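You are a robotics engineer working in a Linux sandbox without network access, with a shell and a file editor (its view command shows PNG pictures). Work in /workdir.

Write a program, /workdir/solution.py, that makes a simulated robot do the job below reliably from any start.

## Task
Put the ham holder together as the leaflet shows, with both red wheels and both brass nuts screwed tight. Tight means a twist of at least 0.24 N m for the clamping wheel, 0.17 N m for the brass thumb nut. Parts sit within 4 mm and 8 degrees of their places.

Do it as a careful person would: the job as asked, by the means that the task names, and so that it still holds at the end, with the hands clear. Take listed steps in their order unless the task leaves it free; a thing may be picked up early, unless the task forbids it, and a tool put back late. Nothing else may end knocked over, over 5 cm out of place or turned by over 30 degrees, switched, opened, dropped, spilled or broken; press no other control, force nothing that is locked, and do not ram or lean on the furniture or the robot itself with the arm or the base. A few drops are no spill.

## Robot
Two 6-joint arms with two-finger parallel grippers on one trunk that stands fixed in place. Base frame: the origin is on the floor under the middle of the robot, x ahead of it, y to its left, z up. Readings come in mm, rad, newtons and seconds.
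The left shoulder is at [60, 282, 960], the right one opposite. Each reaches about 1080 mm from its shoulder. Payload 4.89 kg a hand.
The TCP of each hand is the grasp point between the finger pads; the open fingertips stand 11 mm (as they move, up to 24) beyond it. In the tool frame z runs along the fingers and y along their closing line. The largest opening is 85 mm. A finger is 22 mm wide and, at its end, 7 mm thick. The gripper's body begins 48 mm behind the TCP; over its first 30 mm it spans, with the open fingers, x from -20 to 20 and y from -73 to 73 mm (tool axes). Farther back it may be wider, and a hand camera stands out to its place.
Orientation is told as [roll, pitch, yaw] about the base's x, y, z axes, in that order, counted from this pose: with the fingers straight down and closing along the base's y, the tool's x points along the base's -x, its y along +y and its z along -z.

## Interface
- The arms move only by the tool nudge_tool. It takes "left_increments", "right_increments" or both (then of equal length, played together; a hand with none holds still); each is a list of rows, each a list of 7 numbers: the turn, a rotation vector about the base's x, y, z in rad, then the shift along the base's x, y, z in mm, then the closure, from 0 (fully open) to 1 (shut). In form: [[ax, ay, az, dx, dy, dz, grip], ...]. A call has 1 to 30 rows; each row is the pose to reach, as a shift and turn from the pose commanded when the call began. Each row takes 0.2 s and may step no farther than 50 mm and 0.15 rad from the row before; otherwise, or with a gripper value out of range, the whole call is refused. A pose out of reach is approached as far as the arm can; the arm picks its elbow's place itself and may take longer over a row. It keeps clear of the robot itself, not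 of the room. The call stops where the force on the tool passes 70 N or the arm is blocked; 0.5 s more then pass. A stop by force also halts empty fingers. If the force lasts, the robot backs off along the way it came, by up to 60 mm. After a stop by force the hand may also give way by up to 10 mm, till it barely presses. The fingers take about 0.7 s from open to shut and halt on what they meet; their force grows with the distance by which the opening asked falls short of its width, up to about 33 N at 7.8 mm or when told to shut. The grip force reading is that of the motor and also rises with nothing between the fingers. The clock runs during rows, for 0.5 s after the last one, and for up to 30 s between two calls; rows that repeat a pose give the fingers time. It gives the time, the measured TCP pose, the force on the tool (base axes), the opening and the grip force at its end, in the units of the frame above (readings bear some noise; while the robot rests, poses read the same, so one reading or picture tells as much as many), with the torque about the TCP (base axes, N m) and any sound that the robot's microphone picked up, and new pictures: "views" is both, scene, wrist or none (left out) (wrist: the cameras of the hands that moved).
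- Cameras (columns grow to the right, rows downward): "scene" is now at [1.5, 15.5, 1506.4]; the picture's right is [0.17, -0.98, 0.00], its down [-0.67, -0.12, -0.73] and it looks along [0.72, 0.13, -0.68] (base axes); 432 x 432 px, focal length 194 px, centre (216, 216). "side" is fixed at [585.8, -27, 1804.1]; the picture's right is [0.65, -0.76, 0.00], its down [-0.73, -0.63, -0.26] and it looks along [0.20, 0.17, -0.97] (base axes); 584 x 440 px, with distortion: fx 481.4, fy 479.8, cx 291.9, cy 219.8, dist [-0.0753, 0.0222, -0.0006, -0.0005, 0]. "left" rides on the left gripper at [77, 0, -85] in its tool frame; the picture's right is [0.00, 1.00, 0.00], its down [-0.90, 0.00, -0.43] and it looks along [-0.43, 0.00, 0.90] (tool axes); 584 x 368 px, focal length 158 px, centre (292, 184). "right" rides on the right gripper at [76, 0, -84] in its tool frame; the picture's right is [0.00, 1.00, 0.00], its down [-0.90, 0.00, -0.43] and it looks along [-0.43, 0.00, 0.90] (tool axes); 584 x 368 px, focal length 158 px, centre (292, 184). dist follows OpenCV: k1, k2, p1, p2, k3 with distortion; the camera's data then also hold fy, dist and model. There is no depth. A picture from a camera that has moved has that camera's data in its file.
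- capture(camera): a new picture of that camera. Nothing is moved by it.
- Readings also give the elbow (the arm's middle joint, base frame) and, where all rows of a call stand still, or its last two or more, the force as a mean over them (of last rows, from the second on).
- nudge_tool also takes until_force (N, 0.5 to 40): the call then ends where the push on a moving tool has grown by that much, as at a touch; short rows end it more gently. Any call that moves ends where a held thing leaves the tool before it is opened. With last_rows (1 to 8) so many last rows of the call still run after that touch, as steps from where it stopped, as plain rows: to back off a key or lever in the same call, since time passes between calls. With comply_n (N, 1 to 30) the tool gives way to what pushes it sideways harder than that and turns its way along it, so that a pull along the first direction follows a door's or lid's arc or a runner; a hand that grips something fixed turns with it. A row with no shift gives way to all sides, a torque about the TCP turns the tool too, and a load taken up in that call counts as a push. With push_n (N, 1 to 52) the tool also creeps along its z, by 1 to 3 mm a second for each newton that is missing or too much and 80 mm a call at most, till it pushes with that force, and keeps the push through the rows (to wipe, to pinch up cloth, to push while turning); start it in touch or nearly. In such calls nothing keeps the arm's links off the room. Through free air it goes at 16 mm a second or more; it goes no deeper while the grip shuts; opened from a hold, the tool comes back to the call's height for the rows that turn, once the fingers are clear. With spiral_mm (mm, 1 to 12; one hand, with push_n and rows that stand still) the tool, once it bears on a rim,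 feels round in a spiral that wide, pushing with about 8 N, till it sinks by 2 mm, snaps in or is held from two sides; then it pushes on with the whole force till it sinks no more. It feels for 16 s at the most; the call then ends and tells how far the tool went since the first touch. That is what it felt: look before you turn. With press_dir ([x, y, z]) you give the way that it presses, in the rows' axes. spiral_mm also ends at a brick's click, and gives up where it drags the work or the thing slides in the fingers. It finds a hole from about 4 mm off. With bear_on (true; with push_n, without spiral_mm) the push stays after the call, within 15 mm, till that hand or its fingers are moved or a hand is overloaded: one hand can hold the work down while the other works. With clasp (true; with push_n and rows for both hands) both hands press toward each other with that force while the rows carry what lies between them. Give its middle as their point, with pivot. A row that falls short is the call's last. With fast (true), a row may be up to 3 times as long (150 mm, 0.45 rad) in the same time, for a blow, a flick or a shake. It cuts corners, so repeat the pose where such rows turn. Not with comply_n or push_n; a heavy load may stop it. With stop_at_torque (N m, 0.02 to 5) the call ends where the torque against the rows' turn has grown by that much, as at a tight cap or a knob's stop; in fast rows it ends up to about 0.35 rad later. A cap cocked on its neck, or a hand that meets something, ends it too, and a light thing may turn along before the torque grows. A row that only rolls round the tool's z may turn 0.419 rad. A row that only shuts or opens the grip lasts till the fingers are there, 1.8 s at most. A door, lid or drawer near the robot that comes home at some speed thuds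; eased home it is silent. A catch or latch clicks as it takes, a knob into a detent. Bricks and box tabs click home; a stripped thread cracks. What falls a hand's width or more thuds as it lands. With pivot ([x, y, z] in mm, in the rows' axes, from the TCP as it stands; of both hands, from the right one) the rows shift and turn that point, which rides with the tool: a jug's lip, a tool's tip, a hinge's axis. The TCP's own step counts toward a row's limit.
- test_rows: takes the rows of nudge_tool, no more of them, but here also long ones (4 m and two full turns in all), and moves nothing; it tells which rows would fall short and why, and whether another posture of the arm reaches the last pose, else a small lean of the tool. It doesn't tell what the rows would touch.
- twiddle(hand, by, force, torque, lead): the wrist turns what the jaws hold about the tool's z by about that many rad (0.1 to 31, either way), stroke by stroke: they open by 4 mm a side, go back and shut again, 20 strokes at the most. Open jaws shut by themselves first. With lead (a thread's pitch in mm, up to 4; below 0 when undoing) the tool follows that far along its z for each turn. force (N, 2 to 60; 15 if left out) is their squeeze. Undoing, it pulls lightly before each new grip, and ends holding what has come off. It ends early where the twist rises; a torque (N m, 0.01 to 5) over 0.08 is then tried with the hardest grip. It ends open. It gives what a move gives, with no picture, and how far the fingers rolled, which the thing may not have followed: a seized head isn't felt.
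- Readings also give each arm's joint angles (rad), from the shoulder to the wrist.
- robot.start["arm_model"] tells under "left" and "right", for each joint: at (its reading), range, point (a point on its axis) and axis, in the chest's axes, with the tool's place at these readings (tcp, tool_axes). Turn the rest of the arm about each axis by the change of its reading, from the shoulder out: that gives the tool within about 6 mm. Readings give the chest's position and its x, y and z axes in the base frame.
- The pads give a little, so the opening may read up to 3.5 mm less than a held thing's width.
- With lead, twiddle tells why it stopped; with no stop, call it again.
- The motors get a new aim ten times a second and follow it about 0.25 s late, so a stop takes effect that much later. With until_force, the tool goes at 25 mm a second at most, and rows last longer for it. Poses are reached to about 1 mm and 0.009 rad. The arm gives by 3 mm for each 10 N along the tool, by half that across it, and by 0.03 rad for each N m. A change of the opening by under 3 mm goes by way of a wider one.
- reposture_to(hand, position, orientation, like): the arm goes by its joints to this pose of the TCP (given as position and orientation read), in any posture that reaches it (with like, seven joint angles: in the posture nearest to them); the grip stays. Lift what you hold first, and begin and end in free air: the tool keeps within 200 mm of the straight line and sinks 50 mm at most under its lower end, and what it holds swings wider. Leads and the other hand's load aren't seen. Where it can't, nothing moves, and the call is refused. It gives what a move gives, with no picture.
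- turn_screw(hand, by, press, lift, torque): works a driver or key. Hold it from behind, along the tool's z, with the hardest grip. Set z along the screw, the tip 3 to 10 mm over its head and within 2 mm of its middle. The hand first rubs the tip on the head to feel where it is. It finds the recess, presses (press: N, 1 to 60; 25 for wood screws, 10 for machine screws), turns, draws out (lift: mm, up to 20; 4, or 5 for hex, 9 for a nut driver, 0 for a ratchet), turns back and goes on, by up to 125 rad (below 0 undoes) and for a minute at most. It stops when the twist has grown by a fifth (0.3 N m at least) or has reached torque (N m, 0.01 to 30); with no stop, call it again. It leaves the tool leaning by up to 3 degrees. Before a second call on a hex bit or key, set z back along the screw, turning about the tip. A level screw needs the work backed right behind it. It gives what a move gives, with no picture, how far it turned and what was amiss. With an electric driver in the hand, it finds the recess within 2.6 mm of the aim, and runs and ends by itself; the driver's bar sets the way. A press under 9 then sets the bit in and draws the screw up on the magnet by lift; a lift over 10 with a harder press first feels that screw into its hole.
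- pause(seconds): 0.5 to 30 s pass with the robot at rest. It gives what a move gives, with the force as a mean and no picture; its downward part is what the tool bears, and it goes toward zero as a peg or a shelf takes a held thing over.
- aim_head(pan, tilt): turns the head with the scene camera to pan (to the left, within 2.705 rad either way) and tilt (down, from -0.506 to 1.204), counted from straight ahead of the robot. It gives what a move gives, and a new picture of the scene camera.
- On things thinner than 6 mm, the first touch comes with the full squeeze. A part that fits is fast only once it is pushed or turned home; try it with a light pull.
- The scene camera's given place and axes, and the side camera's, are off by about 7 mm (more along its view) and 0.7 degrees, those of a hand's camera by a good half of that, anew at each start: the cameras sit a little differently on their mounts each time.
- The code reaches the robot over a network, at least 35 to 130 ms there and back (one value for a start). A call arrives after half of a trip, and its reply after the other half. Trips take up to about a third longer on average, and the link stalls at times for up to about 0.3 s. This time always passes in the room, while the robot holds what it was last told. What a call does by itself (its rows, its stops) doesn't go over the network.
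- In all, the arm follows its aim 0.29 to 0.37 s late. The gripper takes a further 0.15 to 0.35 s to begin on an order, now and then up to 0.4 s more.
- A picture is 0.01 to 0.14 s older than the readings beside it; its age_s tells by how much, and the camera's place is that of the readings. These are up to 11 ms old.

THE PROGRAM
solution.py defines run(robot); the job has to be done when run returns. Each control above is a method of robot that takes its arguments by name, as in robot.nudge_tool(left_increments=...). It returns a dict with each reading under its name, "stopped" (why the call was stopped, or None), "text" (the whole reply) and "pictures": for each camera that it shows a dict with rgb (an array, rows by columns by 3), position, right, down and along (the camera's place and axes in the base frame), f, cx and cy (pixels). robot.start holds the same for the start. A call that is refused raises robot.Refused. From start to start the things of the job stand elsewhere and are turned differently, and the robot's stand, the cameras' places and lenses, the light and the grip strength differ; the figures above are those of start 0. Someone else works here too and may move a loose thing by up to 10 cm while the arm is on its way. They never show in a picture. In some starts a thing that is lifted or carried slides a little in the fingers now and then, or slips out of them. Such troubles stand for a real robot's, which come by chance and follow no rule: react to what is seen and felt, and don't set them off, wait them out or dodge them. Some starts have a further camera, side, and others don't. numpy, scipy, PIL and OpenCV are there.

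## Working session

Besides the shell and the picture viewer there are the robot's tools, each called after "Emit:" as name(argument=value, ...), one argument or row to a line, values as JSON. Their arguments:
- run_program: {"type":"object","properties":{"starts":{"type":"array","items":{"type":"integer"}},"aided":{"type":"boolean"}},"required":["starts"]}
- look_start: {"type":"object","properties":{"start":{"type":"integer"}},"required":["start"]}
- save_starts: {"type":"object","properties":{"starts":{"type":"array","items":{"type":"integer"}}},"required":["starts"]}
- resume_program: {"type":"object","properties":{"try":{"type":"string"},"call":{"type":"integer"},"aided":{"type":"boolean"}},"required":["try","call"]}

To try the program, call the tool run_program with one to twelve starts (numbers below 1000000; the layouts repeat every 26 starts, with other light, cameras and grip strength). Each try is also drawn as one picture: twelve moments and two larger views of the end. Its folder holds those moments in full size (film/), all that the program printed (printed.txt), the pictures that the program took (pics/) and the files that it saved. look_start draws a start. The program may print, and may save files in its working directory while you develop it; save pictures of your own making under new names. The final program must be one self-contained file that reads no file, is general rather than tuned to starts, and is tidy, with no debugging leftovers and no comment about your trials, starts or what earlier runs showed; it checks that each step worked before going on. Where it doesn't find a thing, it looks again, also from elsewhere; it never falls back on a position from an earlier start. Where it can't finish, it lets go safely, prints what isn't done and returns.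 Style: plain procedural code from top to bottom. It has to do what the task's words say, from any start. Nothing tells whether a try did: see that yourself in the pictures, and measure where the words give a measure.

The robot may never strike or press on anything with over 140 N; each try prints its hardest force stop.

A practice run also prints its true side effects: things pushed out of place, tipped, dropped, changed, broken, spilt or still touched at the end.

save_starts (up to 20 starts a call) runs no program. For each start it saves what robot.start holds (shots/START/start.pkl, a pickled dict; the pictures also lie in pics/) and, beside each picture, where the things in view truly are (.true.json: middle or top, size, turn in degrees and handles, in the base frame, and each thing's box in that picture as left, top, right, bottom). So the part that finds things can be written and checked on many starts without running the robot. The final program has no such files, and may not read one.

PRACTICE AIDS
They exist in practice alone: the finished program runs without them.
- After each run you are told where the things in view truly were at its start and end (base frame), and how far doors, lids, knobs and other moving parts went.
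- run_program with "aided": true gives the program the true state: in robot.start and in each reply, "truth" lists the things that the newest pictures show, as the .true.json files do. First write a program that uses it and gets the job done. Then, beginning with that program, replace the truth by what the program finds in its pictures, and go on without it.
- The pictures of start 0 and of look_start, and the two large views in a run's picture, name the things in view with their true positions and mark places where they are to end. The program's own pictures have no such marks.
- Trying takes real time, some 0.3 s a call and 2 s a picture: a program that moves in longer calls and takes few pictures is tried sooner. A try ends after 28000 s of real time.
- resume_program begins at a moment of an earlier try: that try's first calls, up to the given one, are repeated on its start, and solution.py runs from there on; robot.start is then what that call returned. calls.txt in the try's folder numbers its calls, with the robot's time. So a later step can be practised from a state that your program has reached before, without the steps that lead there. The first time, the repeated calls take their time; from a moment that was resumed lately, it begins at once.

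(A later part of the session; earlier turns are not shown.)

Emit:
run_program(
  starts=[8,10,22,9,16,18],
  aided=true,
)

```text
start 8: the program ran to its end; ended at 390 s after 251 calls; force stops 0; side effects: none; picture: runs/064_start8/film.png
truly, at the start (base frame, mm): ham holder board middle [931.0, 228.0, 824.0], turned -96.0 degrees; fat dish middle [910.0, 575.0, 748.0], turned -69.0 degrees; ham cradle middle [704.0, 447.0, 763.0], turned -88.0 degrees; wooden post middle [1031.0, -116.0, 795.0], turned -124.0 degrees; dowel middle [744.0, 244.0, 760.0], turned -115.0 degrees; cross arm middle [839.0, -211.0, 772.0], turned -80.0 degrees; hoof saddle middle [856.0, -33.0, 753.0], turned -105.0 degrees; clamp bar middle [764.0, 110.0, 750.0], turned 22.0 degrees; clamping wheel middle [658.0, 362.0, 750.0], turned -112.0 degrees; brass thumb nut middle [673.0, 114.0, 748.0], turned -76.0 degrees; clamping wheel middle [657.0, 299.0, 750.0], turned -89.0 degrees; brass thumb nut middle [788.0, 337.0, 748.0], turned -79.0 degrees; dowel holder middle [744.0, 244.0, 750.0], turned -115.0 degrees
truly, at the end (base frame, mm): ham holder board middle [931.0, 228.0, 824.0], turned -96.0 degrees; fat dish middle [942.0, 343.0, 772.0], turned -60.0 degrees; ham cradle middle [943.0, 343.0, 790.0], turned 89.0 degrees; wooden post middle [1031.0, -116.0, 795.0], turned -124.0 degrees; dowel middle [744.0, 244.0, 760.0], turned -115.0 degrees; cross arm middle [839.0, -211.0, 772.0], turned -80.0 degrees; hoof saddle middle [856.0, -33.0, 753.0], turned -105.0 degrees; clamp bar middle [764.0, 110.0, 750.0], turned 22.0 degrees; clamping wheel middle [658.0, 362.0, 750.0], turned -112.0 degrees; brass thumb nut middle [673.0, 114.0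, 748.0], turned -76.0 degrees; clamping wheel middle [943.0, 343.0, 781.0], turned -152.0 degrees; brass thumb nut middle [788.0, 337.0, 748.0], turned -79.0 degrees; dowel holder middle [744.0, 244.0, 750.0], turned -115.0 degrees; leaflet middle [1178.0, 186.0, 873.0], turned -85.0 degrees
VARIANT plain
cradle: it has slipped out of the fingers
cradle: it has slipped out of the fingers
call 159 {'bo': (-96.0, 0, 740.0), 'di': (-74.0, 0, 764.0), 'cr': (84.0, 0, 767.0), 'wh': (-89.0, 0, 771.0)}
.................................................... 0.60@-179  -1.7
caught gap 3.4 stop False [1.1 1.6 0.9] {'bo': (-96.0, -96.0), 'di': (-74.0, -68.0), 'cr': (84.0, 89.0), 'wh': (-179.0, -179.0)}
 back -179.0 -0.01 -0.26 -0.35 -0.35 -0.38 -0.32 -0.31 -0.35 -0.26 -0.34 -176.0
undone gap 5.3 stop False [ 2.9 -2.2  0.2] {'bo': (-96.0, -96.0), 'di': (-68.0, -60.0), 'cr': (89.0, 89.0), 'wh': (-152.0, -152.0)}

start 10: the program ran to its end; ended at 302 s after 187 calls; force stops 0; side effects: none; picture: runs/064_start10/film.png
truly, at the start (base frame, mm): ham holder board middle [875.0, 196.0, 824.0], turned -95.0 degrees; fat dish middle [1000.0, 518.0, 748.0], turned -118.0 degrees; ham cradle middle [744.0, 525.0, 763.0], turned -121.0 degrees; wooden post middle [972.0, -129.0, 795.0], turned -100.0 degrees; dowel middle [693.0, 324.0, 760.0], turned -76.0 degrees; cross arm middle [827.0, -159.0, 772.0], turned -116.0 degrees; hoof saddle middle [741.0, -47.0, 753.0], turned -90.0 degrees; clamp bar middle [691.0, 114.0, 750.0], turned 19.0 degrees; clamping wheel middle [688.0, 432.0, 750.0], turned -98.0 degrees; brass thumb nut middle [700.0, 237.0, 748.0], turned -65.0 degrees; clamping wheel middle [741.0, 406.0, 750.0], turned -93.0 degrees;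 brass thumb nut middle [750.0, 221.0, 748.0], turned -90.0 degrees; dowel holder middle [693.0, 324.0, 750.0], turned -76.0 degrees
truly, at the end (base frame, mm): ham holder board middle [875.0, 196.0, 824.0], turned -95.0 degrees; fat dish middle [886.0, 312.0, 772.0], turned -105.0 degrees; ham cradle middle [886.0, 311.0, 790.0], turned -91.0 degrees; wooden post middle [972.0, -129.0, 795.0], turned -100.0 degrees; dowel middle [693.0, 324.0, 760.0], turned -76.0 degrees; cross arm middle [827.0, -159.0, 772.0], turned -116.0 degrees; hoof saddle middle [741.0, -47.0, 753.0], turned -90.0 degrees; clamp bar middle [691.0, 114.0, 750.0], turned 19.0 degrees; clamping wheel middle [688.0, 432.0, 750.0], turned -98.0 degrees; brass thumb nut middle [700.0, 237.0, 748.0], turned -65.0 degrees; clamping wheel middle [886.0, 311.0, 781.0], turned -62.0 degrees; brass thumb nut middle [750.0, 221.0, 748.0], turned -90.0 degrees; dowel holder middle [693.0, 324.0, 750.0], turned -76.0 degrees; leaflet middle [1136.0, 163.0, 873.0], turned -95.0 degrees
VARIANT plain
call 115 {'bo': (-95.0, 0, 740.0), 'di': (-123.0, 0, 764.0), 'cr': (-95.0, 0, 767.0), 'wh': (-37.0, 0, 771.0)}
............................. 0.82@-88  -0.2
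caught gap 3.1 stop False [ 4.1 -1.5  0.9] {'bo': (-95.0, -95.0), 'di': (-123.0, -113.0), 'cr': (-95.0, -90.0), 'wh': (-88.0, -88.0)}
 back -88.0 -0.15 -0.32 -0.34 -0.33 -0.35 -0.35 -0.34 -0.36 -0.38 -0.32 -85.0
undone gap 4.9 stop False [ 0.3 -0.2 -0.3] {'bo': (-95.0, -95.0), 'di': (-113.0, -105.0), 'cr': (-90.0, -91.0), 'wh': (-62.0, -62.0)}

start 22: the program ran to its end; ended at 262 s after 163 calls; force stops 0; side effects: none; picture: runs/064_start22/film.png
truly, at the start (base frame, mm): ham holder board middle [916.0, 226.0, 824.0], turned -84.0 degrees; fat dish middle [948.0, 548.0, 748.0], turned -76.0 degrees; ham cradle middle [712.0, 465.0, 763.0], turned -93.0 degrees; wooden post middle [1013.0, -135.0, 795.0], turned -122.0 degrees; dowel middle [687.0, 286.0, 760.0], turned -76.0 degrees; cross arm middle [802.0, -170.0, 772.0], turned -72.0 degrees; hoof saddle middle [807.0, -36.0, 753.0], turned -90.0 degrees; clamp bar middle [740.0, 88.0, 750.0], turned -10.0 degrees; clamping wheel middle [667.0, 354.0, 750.0], turned -67.0 degrees; brass thumb nut middle [672.0, 176.0, 748.0], turned -94.0 degrees; clamping wheel middle [776.0, 375.0, 750.0], turned -115.0 degrees; brass thumb nut middle [783.0, 311.0, 748.0], turned -82.0 degrees; dowel holder middle [687.0, 286.0, 750.0], turned -76.0 degrees
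truly, at the end (base frame, mm): ham holder board middle [916.0, 227.0, 824.0], turned -83.0 degrees; fat dish middle [903.0, 342.0, 772.0], turned -68.0 degrees; ham cradle middle [903.0, 342.0, 790.0], turned -83.0 degrees; wooden post middle [1013.0, -135.0, 795.0], turned -122.0 degrees; cross arm middle [802.0, -170.0, 772.0], turned -72.0 degrees; hoof saddle middle [807.0, -36.0, 753.0], turned -90.0 degrees; clamp bar middle [740.0, 88.0, 750.0], turned -10.0 degrees; clamping wheel middle [903.0, 341.0, 781.0], turned -81.0 degrees; brass thumb nut middle [672.0, 176.0, 748.0], turned -94.0 degrees; clamping wheel middle [776.0, 375.0, 750.0], turned -115.0 degrees; brass thumb nut middle [783.0, 311.0, 748.0], turned -82.0 degrees; dowel holder middle [687.0, 286.0, 750.0], turned -76.0 degrees; leaflet middle [1169.0, 231.0, 873.0], turned -86.0 degrees
VARIANT plain
call 115 {'bo': (-83.0, 0, 740.0), 'di': (-68.0, 0, 764.0), 'cr': (-83.0, 0, 767.0), 'wh': (-11.0, 0, 771.0)}
........................................ 0.19@-81  0.76@-81  0.7
ERR IndexError('list index out of range')

start 9: the program ran to its end; ended at 376 s after 262 calls; force stops 0; side effects: none; picture: runs/064_start9/film.png
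truly, at the start (base frame, mm): ham holder board middle [862.0, 192.0, 824.0], turned -91.0 degrees; fat dish middle [967.0, 547.0, 748.0], turned -103.0 degrees; ham cradle middle [725.0, 462.0, 763.0], turned -103.0 degrees; wooden post middle [1062.0, -80.0, 795.0], turned -82.0 degrees; dowel middle [707.0, 331.0, 760.0], turned -78.0 degrees; cross arm middle [818.0, -160.0, 772.0], turned -124.0 degrees; hoof saddle middle [740.0, -40.0, 753.0], turned -90.0 degrees; clamp bar middle [686.0, 91.0, 750.0], turned -3.0 degrees; clamping wheel middle [678.0, 388.0, 750.0], turned -92.0 degrees; brass thumb nut middle [646.0, 301.0, 748.0], turned -101.0 degrees; clamping wheel middle [750.0, 390.0, 750.0], turned -90.0 degrees; brass thumb nut middle [697.0, 232.0, 748.0], turned -110.0 degrees; dowel holder middle [707.0, 331.0, 750.0], turned -78.0 degrees
truly, at the end (base frame, mm): ham holder board middle [862.0, 192.0, 824.0], turned -90.0 degrees; fat dish middle [863.0, 308.0, 772.0], turned -90.0 degrees; ham cradle middle [863.0, 307.0, 790.0], turned -86.0 degrees; wooden post middle [1062.0, -80.0, 795.0], turned -82.0 degrees; dowel middle [708.0, 325.0, 760.0], turned -91.0 degrees; cross arm middle [818.0, -160.0, 772.0], turned -124.0 degrees; hoof saddle middle [740.0, -40.0, 753.0], turned -90.0 degrees; clamp bar middle [686.0, 91.0, 750.0], turned -3.0 degrees; clamping wheel middle [863.0, 307.0, 781.0], turned -143.0 degrees; brass thumb nut middle [646.0, 299.0, 748.0], turned -101.0 degrees; clamping wheel middle [766.0, 368.0, 750.0], turned -16.0 degrees; brass thumb nut middle [697.0, 232.0, 748.0], turned -110.0 degrees; dowel holder middle [708.0, 326.0, 750.0], turned -87.0 degrees; leaflet middle [1100.0, 230.0, 873.0], turned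 -96.0 degrees
VARIANT plain
cradle: it has slipped out of the fingers
call 158 {'bo': (-90.0, 0, 740.0), 'di': (-108.0, 0, 764.0), 'cr': (-90.0, 0, 767.0), 'wh': (-73.0, 0, 771.0)}
............ 0.17@-95  0.11@-97  0.16@-99  0.18@-100  0.17@-101  0.06@-104 ...................................... 0.40@-170  0.83@-170  -0.6
caught gap 5.1 stop False [ 1.6 -2.   0.4] {'bo': (-90.0, -90.0), 'di': (-108.0, -99.0), 'cr': (-90.0, -86.0), 'wh': (-170.0, -170.0)}
 back -170.0 0.1 -0.19 -0.03 -0.02 -0.04 -0.02 -0.05 -0.04 0.04 0.04 -166.0
undone gap 4.2 stop False [ 0.9 -0.8  2.7] {'bo': (-90.0, -90.0), 'di': (-99.0, -90.0), 'cr': (-86.0, -86.0), 'wh': (-143.0, -143.0)}

start 16: the program ran to its end; ended at 345 s after 250 calls; force stops 0; side effects: none; picture: runs/064_start16/film.png
truly, at the start (base frame, mm): ham holder board middle [907.0, 204.0, 824.0], turned -89.0 degrees; fat dish middle [1008.0, 546.0, 748.0], turned -119.0 degrees; ham cradle middle [736.0, 516.0, 763.0], turned -97.0 degrees; wooden post middle [917.0, -125.0, 795.0], turned -84.0 degrees; dowel middle [699.0, 325.0, 760.0], turned -85.0 degrees; cross arm middle [748.0, -167.0, 772.0], turned -74.0 degrees; hoof saddle middle [712.0, -32.0, 753.0], turned -90.0 degrees; clamp bar middle [713.0, 74.0, 750.0], turned 0.0 degrees; clamping wheel middle [700.0, 442.0, 750.0], turned -85.0 degrees; brass thumb nut middle [682.0, 196.0, 748.0], turned -95.0 degrees; clamping wheel middle [765.0, 439.0, 750.0], turned -87.0 degrees; brass thumb nut middle [767.0, 324.0, 748.0], turned -61.0 degrees; dowel holder middle [699.0, 325.0, 750.0], turned -85.0 degrees
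truly, at the end (base frame, mm): ham holder board middle [907.0, 205.0, 824.0], turned -89.0 degrees; fat dish middle [904.0, 320.0, 772.0], turned -98.0 degrees; ham cradle middle [905.0, 320.0, 790.0], turned -84.0 degrees; wooden post middle [917.0, -125.0, 795.0], turned -84.0 degrees; dowel middle [699.0, 325.0, 760.0], turned -85.0 degrees; cross arm middle [748.0, -167.0, 772.0], turned -74.0 degrees; hoof saddle middle [712.0, -32.0, 753.0], turned -90.0 degrees; clamp bar middle [713.0, 74.0, 750.0], turned 0.0 degrees; clamping wheel middle [905.0, 320.0, 781.0], turned -148.0 degrees; brass thumb nut middle [682.0, 196.0, 748.0], turned -95.0 degrees; clamping wheel middle [765.0, 439.0, 750.0], turned -87.0 degrees; brass thumb nut middle [767.0, 324.0, 748.0], turned -61.0 degrees; dowel holder middle [699.0, 325.0, 750.0], turned -85.0 degrees; leaflet middle [1172.0, 125.0, 873.0], turned -84.0 degrees
VARIANT cradle
  pressed [-11.3   0.8  44.9] None
  pressed [-13.3   0.8  44.9] None
call 123 {'bo': (-89.0, 0, 740.0), 'di': (-115.0, 0, 764.0), 'cr': (-89.0, 0, 767.0), 'wh': (-53.0, 0, 771.0)}
............... 0.22@-80  0.24@-81  0.24@-83  0.06@-84 ..................................................... 0.24@-175  0.13@-175  0.08@-175  0.33@-175  0.44@-175  0.64@-175  -0.2
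caught gap 3.2 stop False [ 1.3 -0.3  2.5] {'bo': (-89.0, -89.0), 'di': (-115.0, -106.0), 'cr': (-89.0, -84.0), 'wh': (-175.0, -174.0)}
 back -175.0 0.01 -0.23 -0.32 -0.25 -0.35 -0.24 -0.34 -0.32 -0.33 -0.4 -171.0
undone gap 5.6 stop False [0.7 0.4 0.8] {'bo': (-89.0, -89.0), 'di': (-106.0, -98.0), 'cr': (-84.0, -84.0), 'wh': (-148.0, -148.0)}

start 18: the program ran to its end; ended at 325 s after 231 calls; force stops 0; side effects: none; picture: runs/064_start18/film.png
truly, at the start (base frame, mm): ham holder board middle [913.0, 241.0, 824.0], turned -78.0 degrees; fat dish middle [962.0, 578.0, 748.0], turned -121.0 degrees; ham cradle middle [740.0, 527.0, 763.0], turned -95.0 degrees; wooden post middle [934.0, -136.0, 795.0], turned -91.0 degrees; dowel middle [690.0, 314.0, 760.0], turned -62.0 degrees; cross arm middle [758.0, -183.0, 772.0], turned -81.0 degrees; hoof saddle middle [706.0, -18.0, 753.0], turned -86.0 degrees; clamp bar middle [672.0, 126.0, 750.0], turned -21.0 degrees; clamping wheel middle [683.0, 386.0, 750.0], turned -73.0 degrees; brass thumb nut middle [674.0, 250.0, 748.0], turned -92.0 degrees; clamping wheel middle [755.0, 269.0, 750.0], turned -88.0 degrees; brass thumb nut middle [767.0, 168.0, 748.0], turned -64.0 degrees; dowel holder middle [690.0, 314.0, 750.0], turned -62.0 degrees
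truly, at the end (base frame, mm): ham holder board middle [913.0, 242.0, 824.0], turned -78.0 degrees; fat dish middle [888.0, 354.0, 772.0], turned -93.0 degrees; ham cradle middle [890.0, 354.0, 790.0], turned -74.0 degrees; wooden post middle [934.0, -136.0, 795.0], turned -91.0 degrees; dowel middle [690.0, 314.0, 760.0], turned -62.0 degrees; cross arm middle [758.0, -183.0, 772.0], turned -81.0 degrees; hoof saddle middle [706.0, -18.0, 753.0], turned -86.0 degrees; clamp bar middle [672.0, 126.0, 750.0], turned -21.0 degrees; clamping wheel middle [683.0, 386.0, 750.0], turned -73.0 degrees; brass thumb nut middle [674.0, 250.0, 748.0], turned -92.0 degrees; clamping wheel middle [890.0, 354.0, 781.0], turned -140.0 degrees; brass thumb nut middle [767.0, 168.0, 748.0], turned -64.0 degrees; dowel holder middle [690.0, 314.0, 750.0], turned -62.0 degrees; leaflet middle [1168.0, 226.0, 873.0], turned -98.0 degrees
VARIANT wheel
call 112 {'bo': (-78.0, 0, 740.0), 'di': (-109.0, 0, 764.0), 'cr': (-78.0, 0, 767.0), 'wh': (-44.0, 0, 771.0)}
  Fz 18.1
.................... 0.24@-77  0.29@-79  0.33@-80  0.04@-82 .................................................. 0.60@-167  17.1
caught gap 3.9 stop False [-1.4 -0.6  3.5] {'bo': (-78.0, -78.0), 'di': (-109.0, -99.0), 'cr': (-78.0, -74.0), 'wh': (-167.0, -167.0)}
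 back -167.0 -0.28 -0.33 -0.38 -0.31 -0.29 -0.29 -0.34 -0.36 -0.31 -0.36 -164.0
undone gap 4.6 stop False [-0.6 -2.2 -0.5] {'bo': (-78.0, -78.0), 'di': (-99.0, -93.0), 'cr': (-74.0, -74.0), 'wh': (-140.0, -140.0)}
```

```bash
cd /workdir; ls; wc -l src/*.py; cat clean.py; cat ed.py; cat build.py
```

```text
P.pkl
P2.pkl
ba.py
build.py
cal0.pkl
clean.py
clean_v6.py
clean_v7.py
clean_v8.py
crop.py
dev.py
e1.py
e2.py
e3.py
ed.py
free.pkl
hook.py
lay.py
meas.py
meas2.py
meas3.py
mont.py
names.py
p1.py
p2.py
p3.py
p4.py
p5.py
pics
pushes.py
runs
shots
show.py
sm.py
solution.py
sr.py
src
src_v1
src_v2
src_v3
src_v4
src_v5
src_v6
src_v7
start0
t1.py
t10.py
t11.py
t12.py
t13.py
t14.py
t15.py
t16.py
t17.py
t18.py
t19.py
t2.py
t20.py
t21.py
t3.py
t4.py
t5.py
t6.py
t7.py
t8.py
t9.py
tabmap.py
tri.py
tw.py
up.py
v
x1.py
x10.py
x11.py
x12.py
x13.py
x14.py
x15.py
x16.py
x17.py
x18.py
x2.py
x20.py
x21.py
x22.py
x3.py
x4.py
x5.py
x6.py
x7.py
x8.py
x9.py
xc.py
xlib.py
  238 src/a_models.py
  229 src/b_vision.py
  335 src/c_search.py
  229 src/d_motion.py
  369 src/e_grasps.py
  375 src/f_steps.py
  221 src/g_run.py
 1996 total
"""Build the final solution.py from src/, without the development lines."""
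import glob,re,ast,builtins,sys
src=''.join(open(f).read() for f in sorted(glob.glob('/workdir/src/[a-y]_*.py')))
lines=[l for l in src.split('\n') if not re.search(r'# dev$|^\s*trace\(|: trace\(',l)]
out='\n'.join(lines);tree=ast.parse(out)
assert not re.search(r'trace|checkpoint|DEV\b|truth',out)
for i,l in enumerate(lines,1):
    if len(l)>120: print('long',i,len(l),l.strip()[:80])
    if l!=l.rstrip(): print('trailing',i)
top={}
for n in tree.body:
    if isinstance(n,ast.FunctionDef): top[n.name]=n
    elif isinstance(n,ast.ClassDef): top[n.name]=n
    elif isinstance(n,ast.Assign):
        for t in ast.walk(n):
            if isinstance(t,ast.Name) and isinstance(t.ctx,ast.Store) and any(t in ast.walk(x) for x in n.targets): top[t.id]=n
    elif isinstance(n,(ast.Import,ast.ImportFrom)):
        for a in n.names: top[a.asname or a.name]=n
loads={n.id for n in ast.walk(tree) if isinstance(n,ast.Name) and isinstance(n.ctx,ast.Load)}
print('unused top-level:',[k for k in top if k not in loads and k!='run'])
for f in tree.body:
    if isinstance(f,ast.FunctionDef):
        st={n.id for n in ast.walk(f) if isinstance(n,ast.Name) and isinstance(n.ctx,ast.Store)}|{a.arg for a in ast.walk(f) if isinstance(a,ast.arg)}|{n.name for n in ast.walk(f) if isinstance(n,(ast.FunctionDef,ast.ExceptHandler)) and n is not f and n.name}
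        ld={n.id for n in ast.walk(f) if isinstance(n,ast.Name) and isinstance(n.ctx,ast.Load)}
        un=[v for v in st-ld if v!='_'];ud=[v for v in ld-st if v not in top and not hasattr(builtins,v)]
        sh=[v for v in st if v in top]
        if un or ud: print(f.name,'unused',un,'undefined',ud)
        if sh and 'shadow' in sys.argv: print(f.name,'shadows',sh)
open('/workdir/solution.py','w').write(out);print(len(lines),'lines')
def sub(p,a,b,new):
    s=open(p).read();i=s.index(a);j=s.index(b,i) if b else len(s)
    open(p,'w').write(s[:i]+new+s[j:])
def rep(p,a,b):
    s=open(p).read();assert s.count(a)==1,(a,s.count(a));open(p,'w').write(s.replace(a,b))
A,B,C,D,E,F,G=['/workdir/src/'+n+'.py' for n in 'a_models b_vision c_search d_motion e_grasps f_steps g_run'.split()]
import sys,glob,base64,zlib
src=''.join(open(f).read() for f in sorted(glob.glob('/workdir/src/[a-y]_*.py')))
if len(sys.argv)>1:
    src+=open('/workdir/hook.py').read()
    src+='BLOB=%r\n'%(base64.b64encode(zlib.compress(open(sys.argv[2],'rb').read())) if len(sys.argv)>2 else None)
    src+=open('/workdir/xc.py').read()+open(sys.argv[1]).read()
open('/workdir/solution.py','w').write(src);compile(src,'s','exec');print(len(src.split('\n')),'lines')
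```

```bash
cd /workdir; cat src/f_steps.py
```

```text
# ---------------------------------------------------------------- taking and putting down

IN_FINGERS = (3, 0.3, 3, 0.003, 0.1, 0.005)      # freedom of a held part, in the hand's frame
SINKING = (0.1, 0.3, 4, 1e-5, 1e-5, 0.001)       # the same, if it is too small to swing
STEADY = (1, 0.3, 1e-3, 1e-5, 1e-5, 0.002)       # the same, if it has neither sunk nor swung


def confirm(own, view):
    """Fit a loose part to a close view, and make sure that it is about where it was."""
    before = own["T"]
    quality = fit([own], [view], freedom_of(own))
    trace("  seen", quality, (own["T"] - before)[:3, 3], colour_share(own, [view]))
    if quality < 0.5 or length((own["T"] - before)[:3, 3]) > 8:
        own["T"] = before
        raise Trouble("it is not where it was")
    if own["kind"] == "post" and tilt_of(before) < 0.5:
        seen = own["T"]
        own["T"] = seen @ flat(0, 0, 0, np.pi)
        other = fit([own], [view], spans=(1.5,))
        trace("  flipped", other)
        if other > quality + 0.03:
            raise Trouble("its holes lie the other way round")
        own["T"] = seen
    review([view])


def reach_round(hand, own, chosen):
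    """Bring the open fingers round a part, where a last look shows it to be; returns the hand's goal."""
    own["tried"].append((chosen["take"], own["T"]))
    travel(hand, own["T"] @ chosen["take"] @ chosen["back"], chosen["opening"])
    confirm(own, look(hand))
    goal = own["T"] @ chosen["take"]
    if room(hand, goal, chosen["opening"], obstacles(own)) < 0:
        raise Trouble("something is in the way of the fingers")
    home_in(hand, goal @ chosen["back"], 1.2)
    if move(hand, goal, step=8, until_force=5):
        raise Trouble("the fingers met something")
    home_in(hand, goal, 0.7)
    return goal


def draw_nearer(hand, own, chosen):
    """Hook a finger behind a part that lies too far off and askew to be gripped, and draw it round."""
    goal, cloud = reach_round(hand, own, chosen), obstacles(own)
    pull = unit(goal[:3, 1] * (1, 1, 0)) * np.sign(goal[:3, 1] @ (SHOULDER[hand] - goal[:3, 3]))
    far = next((d for d in (70, 50) if room(hand, pose(d * pull) @ goal, FULL_GAP, cloud) > 5), 30)
    move(hand, pose(far * pull) @ goal, step=4, until_force=8)
    eased = pose(-6 * pull) @ hand_pose(hand)
    move(hand, eased, eased @ chosen["back"], step=8, until_force=8)
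    own["astray"] = True


def tip_up(own):
    """Try to stand up a post that lies on its broad face, and so is too wide for the fingers."""
    hand, poses = plan_tip_up(own)
    park("right" if hand == "left" else "left")
    travel(hand, poses[0], 0)
    confirm(own, look(hand))
    move(hand, *poses[1:3], step=4)
    move(hand, *poses[3:], step=8, until_force=10)


def pick_up(hand, own, chosen):
    """Grasp a part, and find how it sits in the fingers."""
    goal = reach_round(hand, own, chosen)
    gap = set_opening(hand, 0)
    here = hand_pose(hand)
    trace("  gap", gap, reading(hand, "grip_force"), reading(hand, "ft_force"))
    if not -3.5 < gap - chosen["width"] < 3:
        raise Trouble("the fingers did not get it")
    slide = (inv(here) @ goal)[0, 3] * (not chosen["twist"])
    before, view = slid(own["T"], here @ flat(slide, 0, 0) @ inv(chosen["hold"])), look(hand)
    quality, own["T"] = best_of(fit_from(before @ flat(x, 0, 0), own, [view], freedom_of(own), spans=(3, 2, 1.5))
                                for x in (range(-12, 13, 3) if chosen["twist"] else (0,)))
    trace("  in fingers", quality, (own["T"] - before)[:3, 3], np.degrees(yaw_of(own["T"] @ inv(before))))
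    if quality < 0.45:
        raise Trouble("it does not sit in the fingers as it should")
    own.update(hand=hand, in_hand=inv(here) @ own["T"], gap=gap, grasp=chosen, quality=quality, taken_at=own["T"])


def slip_of(own, T):
    """How a held part at T has shifted and turned from where its grasp would have it, in the hand's frame."""
    return inv(hand_pose(own["hand"])) @ T @ own["grasp"]["hold"]


def check_hold(own, view):
    """Find how a part sits in the fingers now; returns whether it could be made out."""
    before, here, model = own["T"], hand_pose(own["hand"]), SHAPES[own["kind"]]
    small = is_small(own)
    freedom = SINKING if small else IN_FINGERS
    steady_quality, steady = fit_from(before, own, [view], STEADY, flat(*here[:3, 3], yaw_of(here)), spans=(2.5, 1.5))
    quality, T = fit_from(before, own, [view], freedom, here, spans=(4, 2.5, 1.5, 1.5))
    if max(quality, steady_quality) < 0.8 * own["quality"]:
        slips = product((0,), range(0, -16, -3), (0,)) if small else product((-5, 0, 5), (0, -7, -14), (-0.2, 0, 0.2))
        quality, T = best_of([(quality + 0.05, T)] + [
            fit_from(here @ pose((x, 0, z), (0, swing, 0)) @ own["in_hand"], own, [view], freedom, here,
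                     spans=(6, 4, 2.5, 1.5)) for x, z, swing in slips])
    apart = length(moved(T, model["corners"]) - moved(steady, model["corners"])).max()
    trace("  hold", steady_quality, (inv(here) @ steady @ inv(before) @ here)[:2, 3], "free", quality, apart, (inv(here) @ T @ inv(before) @ here)[:3, 3], np.degrees(turn_of(inv(here) @ T @ inv(before) @ here))[1], reading(own["hand"], "finger_gap"), slip_of(own, T)[2, 3])
    clearly_better = quality > max(steady_quality + 0.1, min(0.85 * own["quality"], steady_quality + 0.22))
    own["T"] = T if clearly_better and apart > 2.2 and slip_of(own, T)[2, 3] < 2.5 else steady
    own["in_hand"] = inv(here) @ own["T"]
    return max(quality, steady_quality) > 0.35


def holding_at(own, T):
    """The pose of the hand that has the part it holds at T."""
    return T @ inv(own["in_hand"])


def let_go(own):
    """Open the fingers and draw them back; returns a view from there."""
    hand, own["hand"] = own["hand"], None
    set_opening(hand, own["grasp"]["opening"])
    move(hand, drawn_in(hand, hand_pose(hand) @ own["grasp"]["back"]), step=15)
    return look(hand)


def put_down(own, T):
    """Set a held part on the table; returns a view of it."""
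    hand = own["hand"]
    travel(hand, holding_at(own, raised(T, 20)))
    view = look(hand)
    check_hold(own, view)
    review([view])
    if distance_to(T, SHAPES[own["kind"]], obstacles()) < 3:
        raise Trouble("its spot on the table is taken")
    if not move(hand, holding_at(own, raised(T, 12)), holding_at(own, raised(T, 5)), step=4, until_force=4):
        move(hand, holding_at(own, raised(T, -4)), step=1.5, until_force=3)
    trace("  down", (own["T"] - T)[:3, 3])
    own["T"] = slid(T, own["T"])
    return let_go(own)


# ---------------------------------------------------------------- seating a part on its pins

def refit_assembly(view, about):
    """Bring the assembly into line with a view, above all near the pose about."""
    T0 = things["board"]["T"]  # dev
    for play, spans in ((0.5, (3, 2, 1.5)), (5, (9, 6, 4, 2.5, 1.5))):
        quality = fit(assembly(), [view], (play, play, 1e-3, 1e-5, 1e-5, 0.006 * play), pose(about[:3, 3]), spans, 60)
        trace("  assembly", quality, (things["board"]["T"] @ inv(T0) @ about - about)[:3, 3], np.degrees(yaw_of(things["board"]["T"] @ inv(T0))))
        if quality > 0.52:
            return
    if quality < 0.42:
        things["board"]["astray"] = True
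        raise Trouble("the board is not where it was")


def height_of(own, job):
    """How high the higher of a part's holes stands over its place."""
    return moved(own["T"], HOLES.get(own["kind"], [(0, 0, 0)]))[:, 2].max() - place_of(job)[2, 3]


def on_pins(own, job):
    return length((own["T"] - place_of(job))[:2, 3]) < 12 and -4 < height_of(own, job) < job["entry"] + 1


def whole_periods(own):
    """The turn that leaves a part's looks as they are and brings it nearest to the turn chosen for its place."""
    off = yaw_of(inv(goal_of(own)) @ own["T"])
    return wrap(off, SHAPES[own["kind"]]["period"]) - off


def in_line(own, job):
    """Whether a part rests on its pins so that it need only go straight down."""
    off = inv(goal_of(own)) @ own["T"] @ flat(0, 0, 0, whole_periods(own))
    return on_pins(own, job) and length(off[:2, 3]) < 3.5 and abs(yaw_of(off)) < 0.12 and tilt_of(off) < 0.3


def aside(line, k, radius):
    """The k-th in a row of poses that are strewn evenly round the pose line."""
    return line @ flat(radius * np.cos(2.4 * k), radius * np.sin(2.4 * k), 0, (0.005 + 0.001 * k) * np.sin(1.5 * k))


def ease_down(own, job, height, force, give=(0, 0, 0)):
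    """Lower a part gently to a height over its place, or till it meets something; returns whether it did.

    give is a shift and a turn on the level to be made on the way.
    """
    here = hand_pose("left")
    start = flat(*(here[:3, 3] + (give[0], give[1], 0)), give[2]) @ pose(-here[:3, 3]) @ here
    stopped = move("left", start, raised(start, height - height_of(own, job)), step=1.2, until_force=force)
    trace("  lower", bool(stopped), height_of(own, job), (inv(goal_of(own)) @ own["T"])[:2, 3], np.degrees(turn_of(inv(goal_of(own)) @ own["T"])), reading("left", "ft_force"))
    return bool(stopped)


def sight_pins(own, job):
    """From above its pins, find how a part sits in the fingers and where the pins are."""
    travel("left", holding_at(own, raised(goal_of(own), job["entry"] + 18)))
    own["weighs"], view = felt("left"), look("left")
    if not check_hold(own, view):
        raise Trouble("it cannot be made out in the fingers")
    refit_assembly(view, raised(place_of(job), job["entry"]))
    H, slip = holding_at(own, goal_of(own)), slip_of(own, own["T"])
    if tilt_of(slip) > 0.2 or slip[2, 3] < -8 or room("left", H, own["gap"], obstacles()) < -1.5 \
            or min(spare_reach("left", raised(H, h)) for h in (0, job["entry"] + 3)) < -3:
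        raise Trouble("it has shifted too far in the fingers")


def enter(own, job):
    """Bring a held part over its pins and set it down here and there till they go into its holes."""
    for k in range(18):
        if k % 6 == 0:
            sight_pins(own, job)
            if move("left", holding_at(own, raised(goal_of(own), job["entry"] + 2.5)), step=2, until_force=3):
                trace("  early", height_of(own, job))
                own["in_hand"] = raised(own["in_hand"], min(0, job["entry"] - height_of(own, job)))
                move("left", raised(hand_pose("left"), 4), step=3)
        line = aside(goal_of(own), k, 0.6 * np.sqrt(k % 6) + 0.03 * k)
        home_in("left", holding_at(own, raised(line, job["entry"] + 2.5)))
        met = ease_down(own, job, job["entry"] - 4.5, 3)
        if own["kind"] in HOLES:
            check_hold(own, look("left"))
        if height_of(own, job) < job["entry"] - (3.2 if met else 2):
            return
        move("left", raised(hand_pose("left"), job["entry"] + 4 - own["T"][2, 3] + place_of(job)[2, 3]), step=3)
    raise Trouble("it does not go over its pin")


def work_loose(own, job, line, stalls):
    """Free a caught edge: by turns, circle the part under a light press, or ease it up and level it a little aside."""
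    line = raised(line, height_of(own, job))
    if stalls % 2 and tilt_of(own["T"]) < 0.025:
        circle = [pose(step) @ line for step in ring(0.9, -1.2, n=10)]
        move("left", *(holding_at(own, T) for T in (*circle, line)), step=3)
    else:
        move("left", raised(hand_pose("left"), 2.5), holding_at(own, raised(aside(line, stalls, 0.7), 3)), step=2)


def slide_down(own, job):
    """Lower a part along its pins till it bears, giving way to their push."""
    line, stalls, deepest = slid(goal_of(own), own["T"]), 0, height_of(own, job)
    while stalls < 16:
        height, push = height_of(own, job), felt("left") - own["weighs"]
        give = np.clip(push[[0, 1, 5]] * (0.12, 0.12, 0.02), (-1, -1, -0.01), (1, 1, 0.01))
        force = 3.5 + 0.03 * (job["entry"] - height) + 0.15 * stalls
        met = ease_down(own, job, max(height - 30, job["rests"] - 4), force, give)
        if (met or height < 34) if own["kind"] in HOLES else stalls % 3 == 2:
            check_hold(own, look("left"))
        height = height_of(own, job)
        if height - job["rests"] < min(1.2 + 0.5 * stalls, 3.5):
            return
        if height < deepest - 3:
            stalls, deepest = 0, height
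        line = flat(*(line + own["T"])[:2, 3] / 2, line[2, 3], yaw_of(goal_of(own)))
        if met or tilt_of(own["T"]) > 0.025:
            stalls += 1
            work_loose(own, job, line, stalls)
    raise Trouble("it sticks on its pin")


# ---------------------------------------------------------------- screwing

ROLL_LIMIT, ROLL_STEP = 2.85, 0.41


def wrist_roll():
    return reading("left", "joint angles")[-1]


def roll_hand(by, sink=0.0, rate=ROLL_STEP, **options):
    """Set the fingers, then turn the left hand about its axis; by is counted anticlockwise from above."""
    n, axis, grip = int(abs(by) / rate) + 1, hand_pose("left")[:3, 2], state["grip"]["left"]
    rows = [[*(axis * by * k / n).tolist(), 0.0, 0.0, float(-sink * k / n), grip] for k in range(n + 1)]
    return command("nudge_tool", left_increments=rows, **options)["stopped"]


def twist_home(job):
    """Turn on in small steps from where a stroke met resistance; returns the twist once it is ample, else None.

    The pads slip over the knurl's ridges and pass on their full torque only as they meet a flat, so a
    weak grip is asked for less margin with each ridge. The twist is a mean of three readings, since one
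    alone is noisy. The thread is so stiff that the least turn back undoes it.
    """
    slipped, steps = 0, [0.0, 0.0]
    while wrist_roll() > -ROLL_LIMIT - 0.15:
        roll_hand(-0.03)
        wanted = job["torque"] * (1.1 + 0.6 * 0.96 ** slipped)
        steps.append(reading("left", "torque")[2])
        at_rest = steps[-1:]
        while len(at_rest) < 3 and np.mean(at_rest) > 0.9 * wanted:
            at_rest.append(felt("left")[5])
        twist = max(np.mean(at_rest), np.mean(steps[-3:]))
        trace("  twist", np.array(at_rest), wanted, wrist_roll(), reading("left", "finger_gap"))
        if twist > wanted:
            return twist
        slipped += steps[-1] > 0.5 * job["torque"]
    return None


def screw_down(own, job):
    """Turn a wheel or nut down its thread, stroke by stroke, till it is tight; returns a view from above it."""
    chosen, lead = own["grasp"], job["pitch"] / (2 * np.pi)
    own.update(hand=None, to_turn=own["to_turn"] or job["rests"] / lead)
    for _ in range(14):
        state["grip"]["left"] = 1 - chosen["opening"] / FULL_GAP
        roll_hand(ROLL_LIMIT - wrist_roll())
        here = hand_pose("left")
        error = moved(place_of(job), [0, 0, max(0, own["to_turn"] * lead) + chosen["hold"][2, 3]]) - here[:3, 3]
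        lean = turn_of(flat(0, 0, 0, yaw_of(here)) @ inv(here))
        command("nudge_tool", left_increments=[[*lean.tolist(), *error.tolist(), state["grip"]["left"]]])
        state["grip"]["left"], before = 1.0, wrist_roll()
        last = own["to_turn"] < 2.5
        by = 2.8 if last else min(ROLL_LIMIT + before, own["to_turn"] - 1)
        sink = min(by, max(0, own["to_turn"])) * lead
        stopped = roll_hand(-by, sink, 0.1 if last else ROLL_STEP, stop_at_torque=0.14)
        trace("  stroke", own["to_turn"] - before + wrist_roll(), bool(stopped), error, reading("left", "ft_force"), reading("left", "torque"), reading("left", "finger_gap"))
        if abs(reading("left", "finger_gap") - chosen["width"]) > 3.5:
            raise Trouble("it has gone from its thread")
        own["to_turn"] -= before - wrist_roll()
        own["twist"] = twist_home(job) if stopped else None
        if own["twist"]:
            break
    else:
        raise Trouble("it does not come tight")
    print(f"{job['name']}: tightened with {own['twist']:.2f} N m")
    set_opening("left", chosen["opening"])
    move("left", drawn_in("left", hand_pose("left") @ chosen["back"]), step=15)
    roll_hand(-wrist_roll())
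    return look("left")


# ---------------------------------------------------------------- sliding the board

DRAWN = (2, 2, 1e-3, 1e-5, 1e-5, 0.1)      # freedom of the board while the fingers hold its stud


def carry_along(before):
    """Move what is fitted to the board as the board has moved from the pose before."""
    board = things["board"]
    for own in assembly():
        if own is not board:
            own["T"] = board["T"] @ inv(before) @ own["T"]


def slide_board():
    """Draw the board by the stud on its boss to where the left hand reaches all of it."""
    board, hold = things["board"], grasp(BOSS_X, 0, 33.5, ACROSS, 8, slack=8, back=35)
    holding = False
    for _ in range(10):
        leg = plan_slide()
        if leg is None:
            break
        if not holding:
            travel("left", board["T"] @ hold["hold"] @ hold["back"], hold["opening"])
            refit_assembly(look("left"), board["T"] @ flat(BOSS_X, 0, STUD_TOP))
            if move("left", board["T"] @ hold["hold"], step=8, until_force=5):
                raise Trouble("the fingers met something")
            home_in("left", board["T"] @ hold["hold"], 1.2)
            holding = 4 < set_opening("left", 0) < 11
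            if not holding:
                raise Trouble("the fingers did not get the board's stud")
        leg = leg * min(1, 90 / length(leg))
        before, slide = board["T"], slide_of(board)
        for _ in range(8):
            slide = trailed(slide, leg / 8)
        T = flat(*slide[:2], before[2, 3], slide[2]) @ flat(-BOSS_X, 0, 0)
        stopped = move("left", T @ hold["hold"], step=12)
        board["T"] = pose((hand_pose("left") - T @ hold["hold"])[:3, 3] * (1, 1, 0)) @ T
        carry_along(before)
        before, view = board["T"], look("left")
        quality = fit([board], [view], DRAWN, before @ flat(BOSS_X, 0, 0), (10, 8, 6, 4, 2.5, 1.5))
        carry_along(before)
        trace("  slid", leg, stopped, quality, slide_of(board)[:2] - slide[:2], np.degrees(slide_of(board)[2] - slide[2]), reading("left", "ft_force"), reading("left", "finger_gap"), spare_over_board(slide_of(board)))
        if stopped or quality < 0.5:
            board["astray"] = True
            raise Trouble("the board did not follow")
        review([view])
    if holding:
        set_opening("left", hold["opening"])
        move("left", hand_pose("left") @ hold["back"], step=15)
        refit_assembly(look("left"), board["T"] @ flat(BOSS_X, 0, STUD_TOP))
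```

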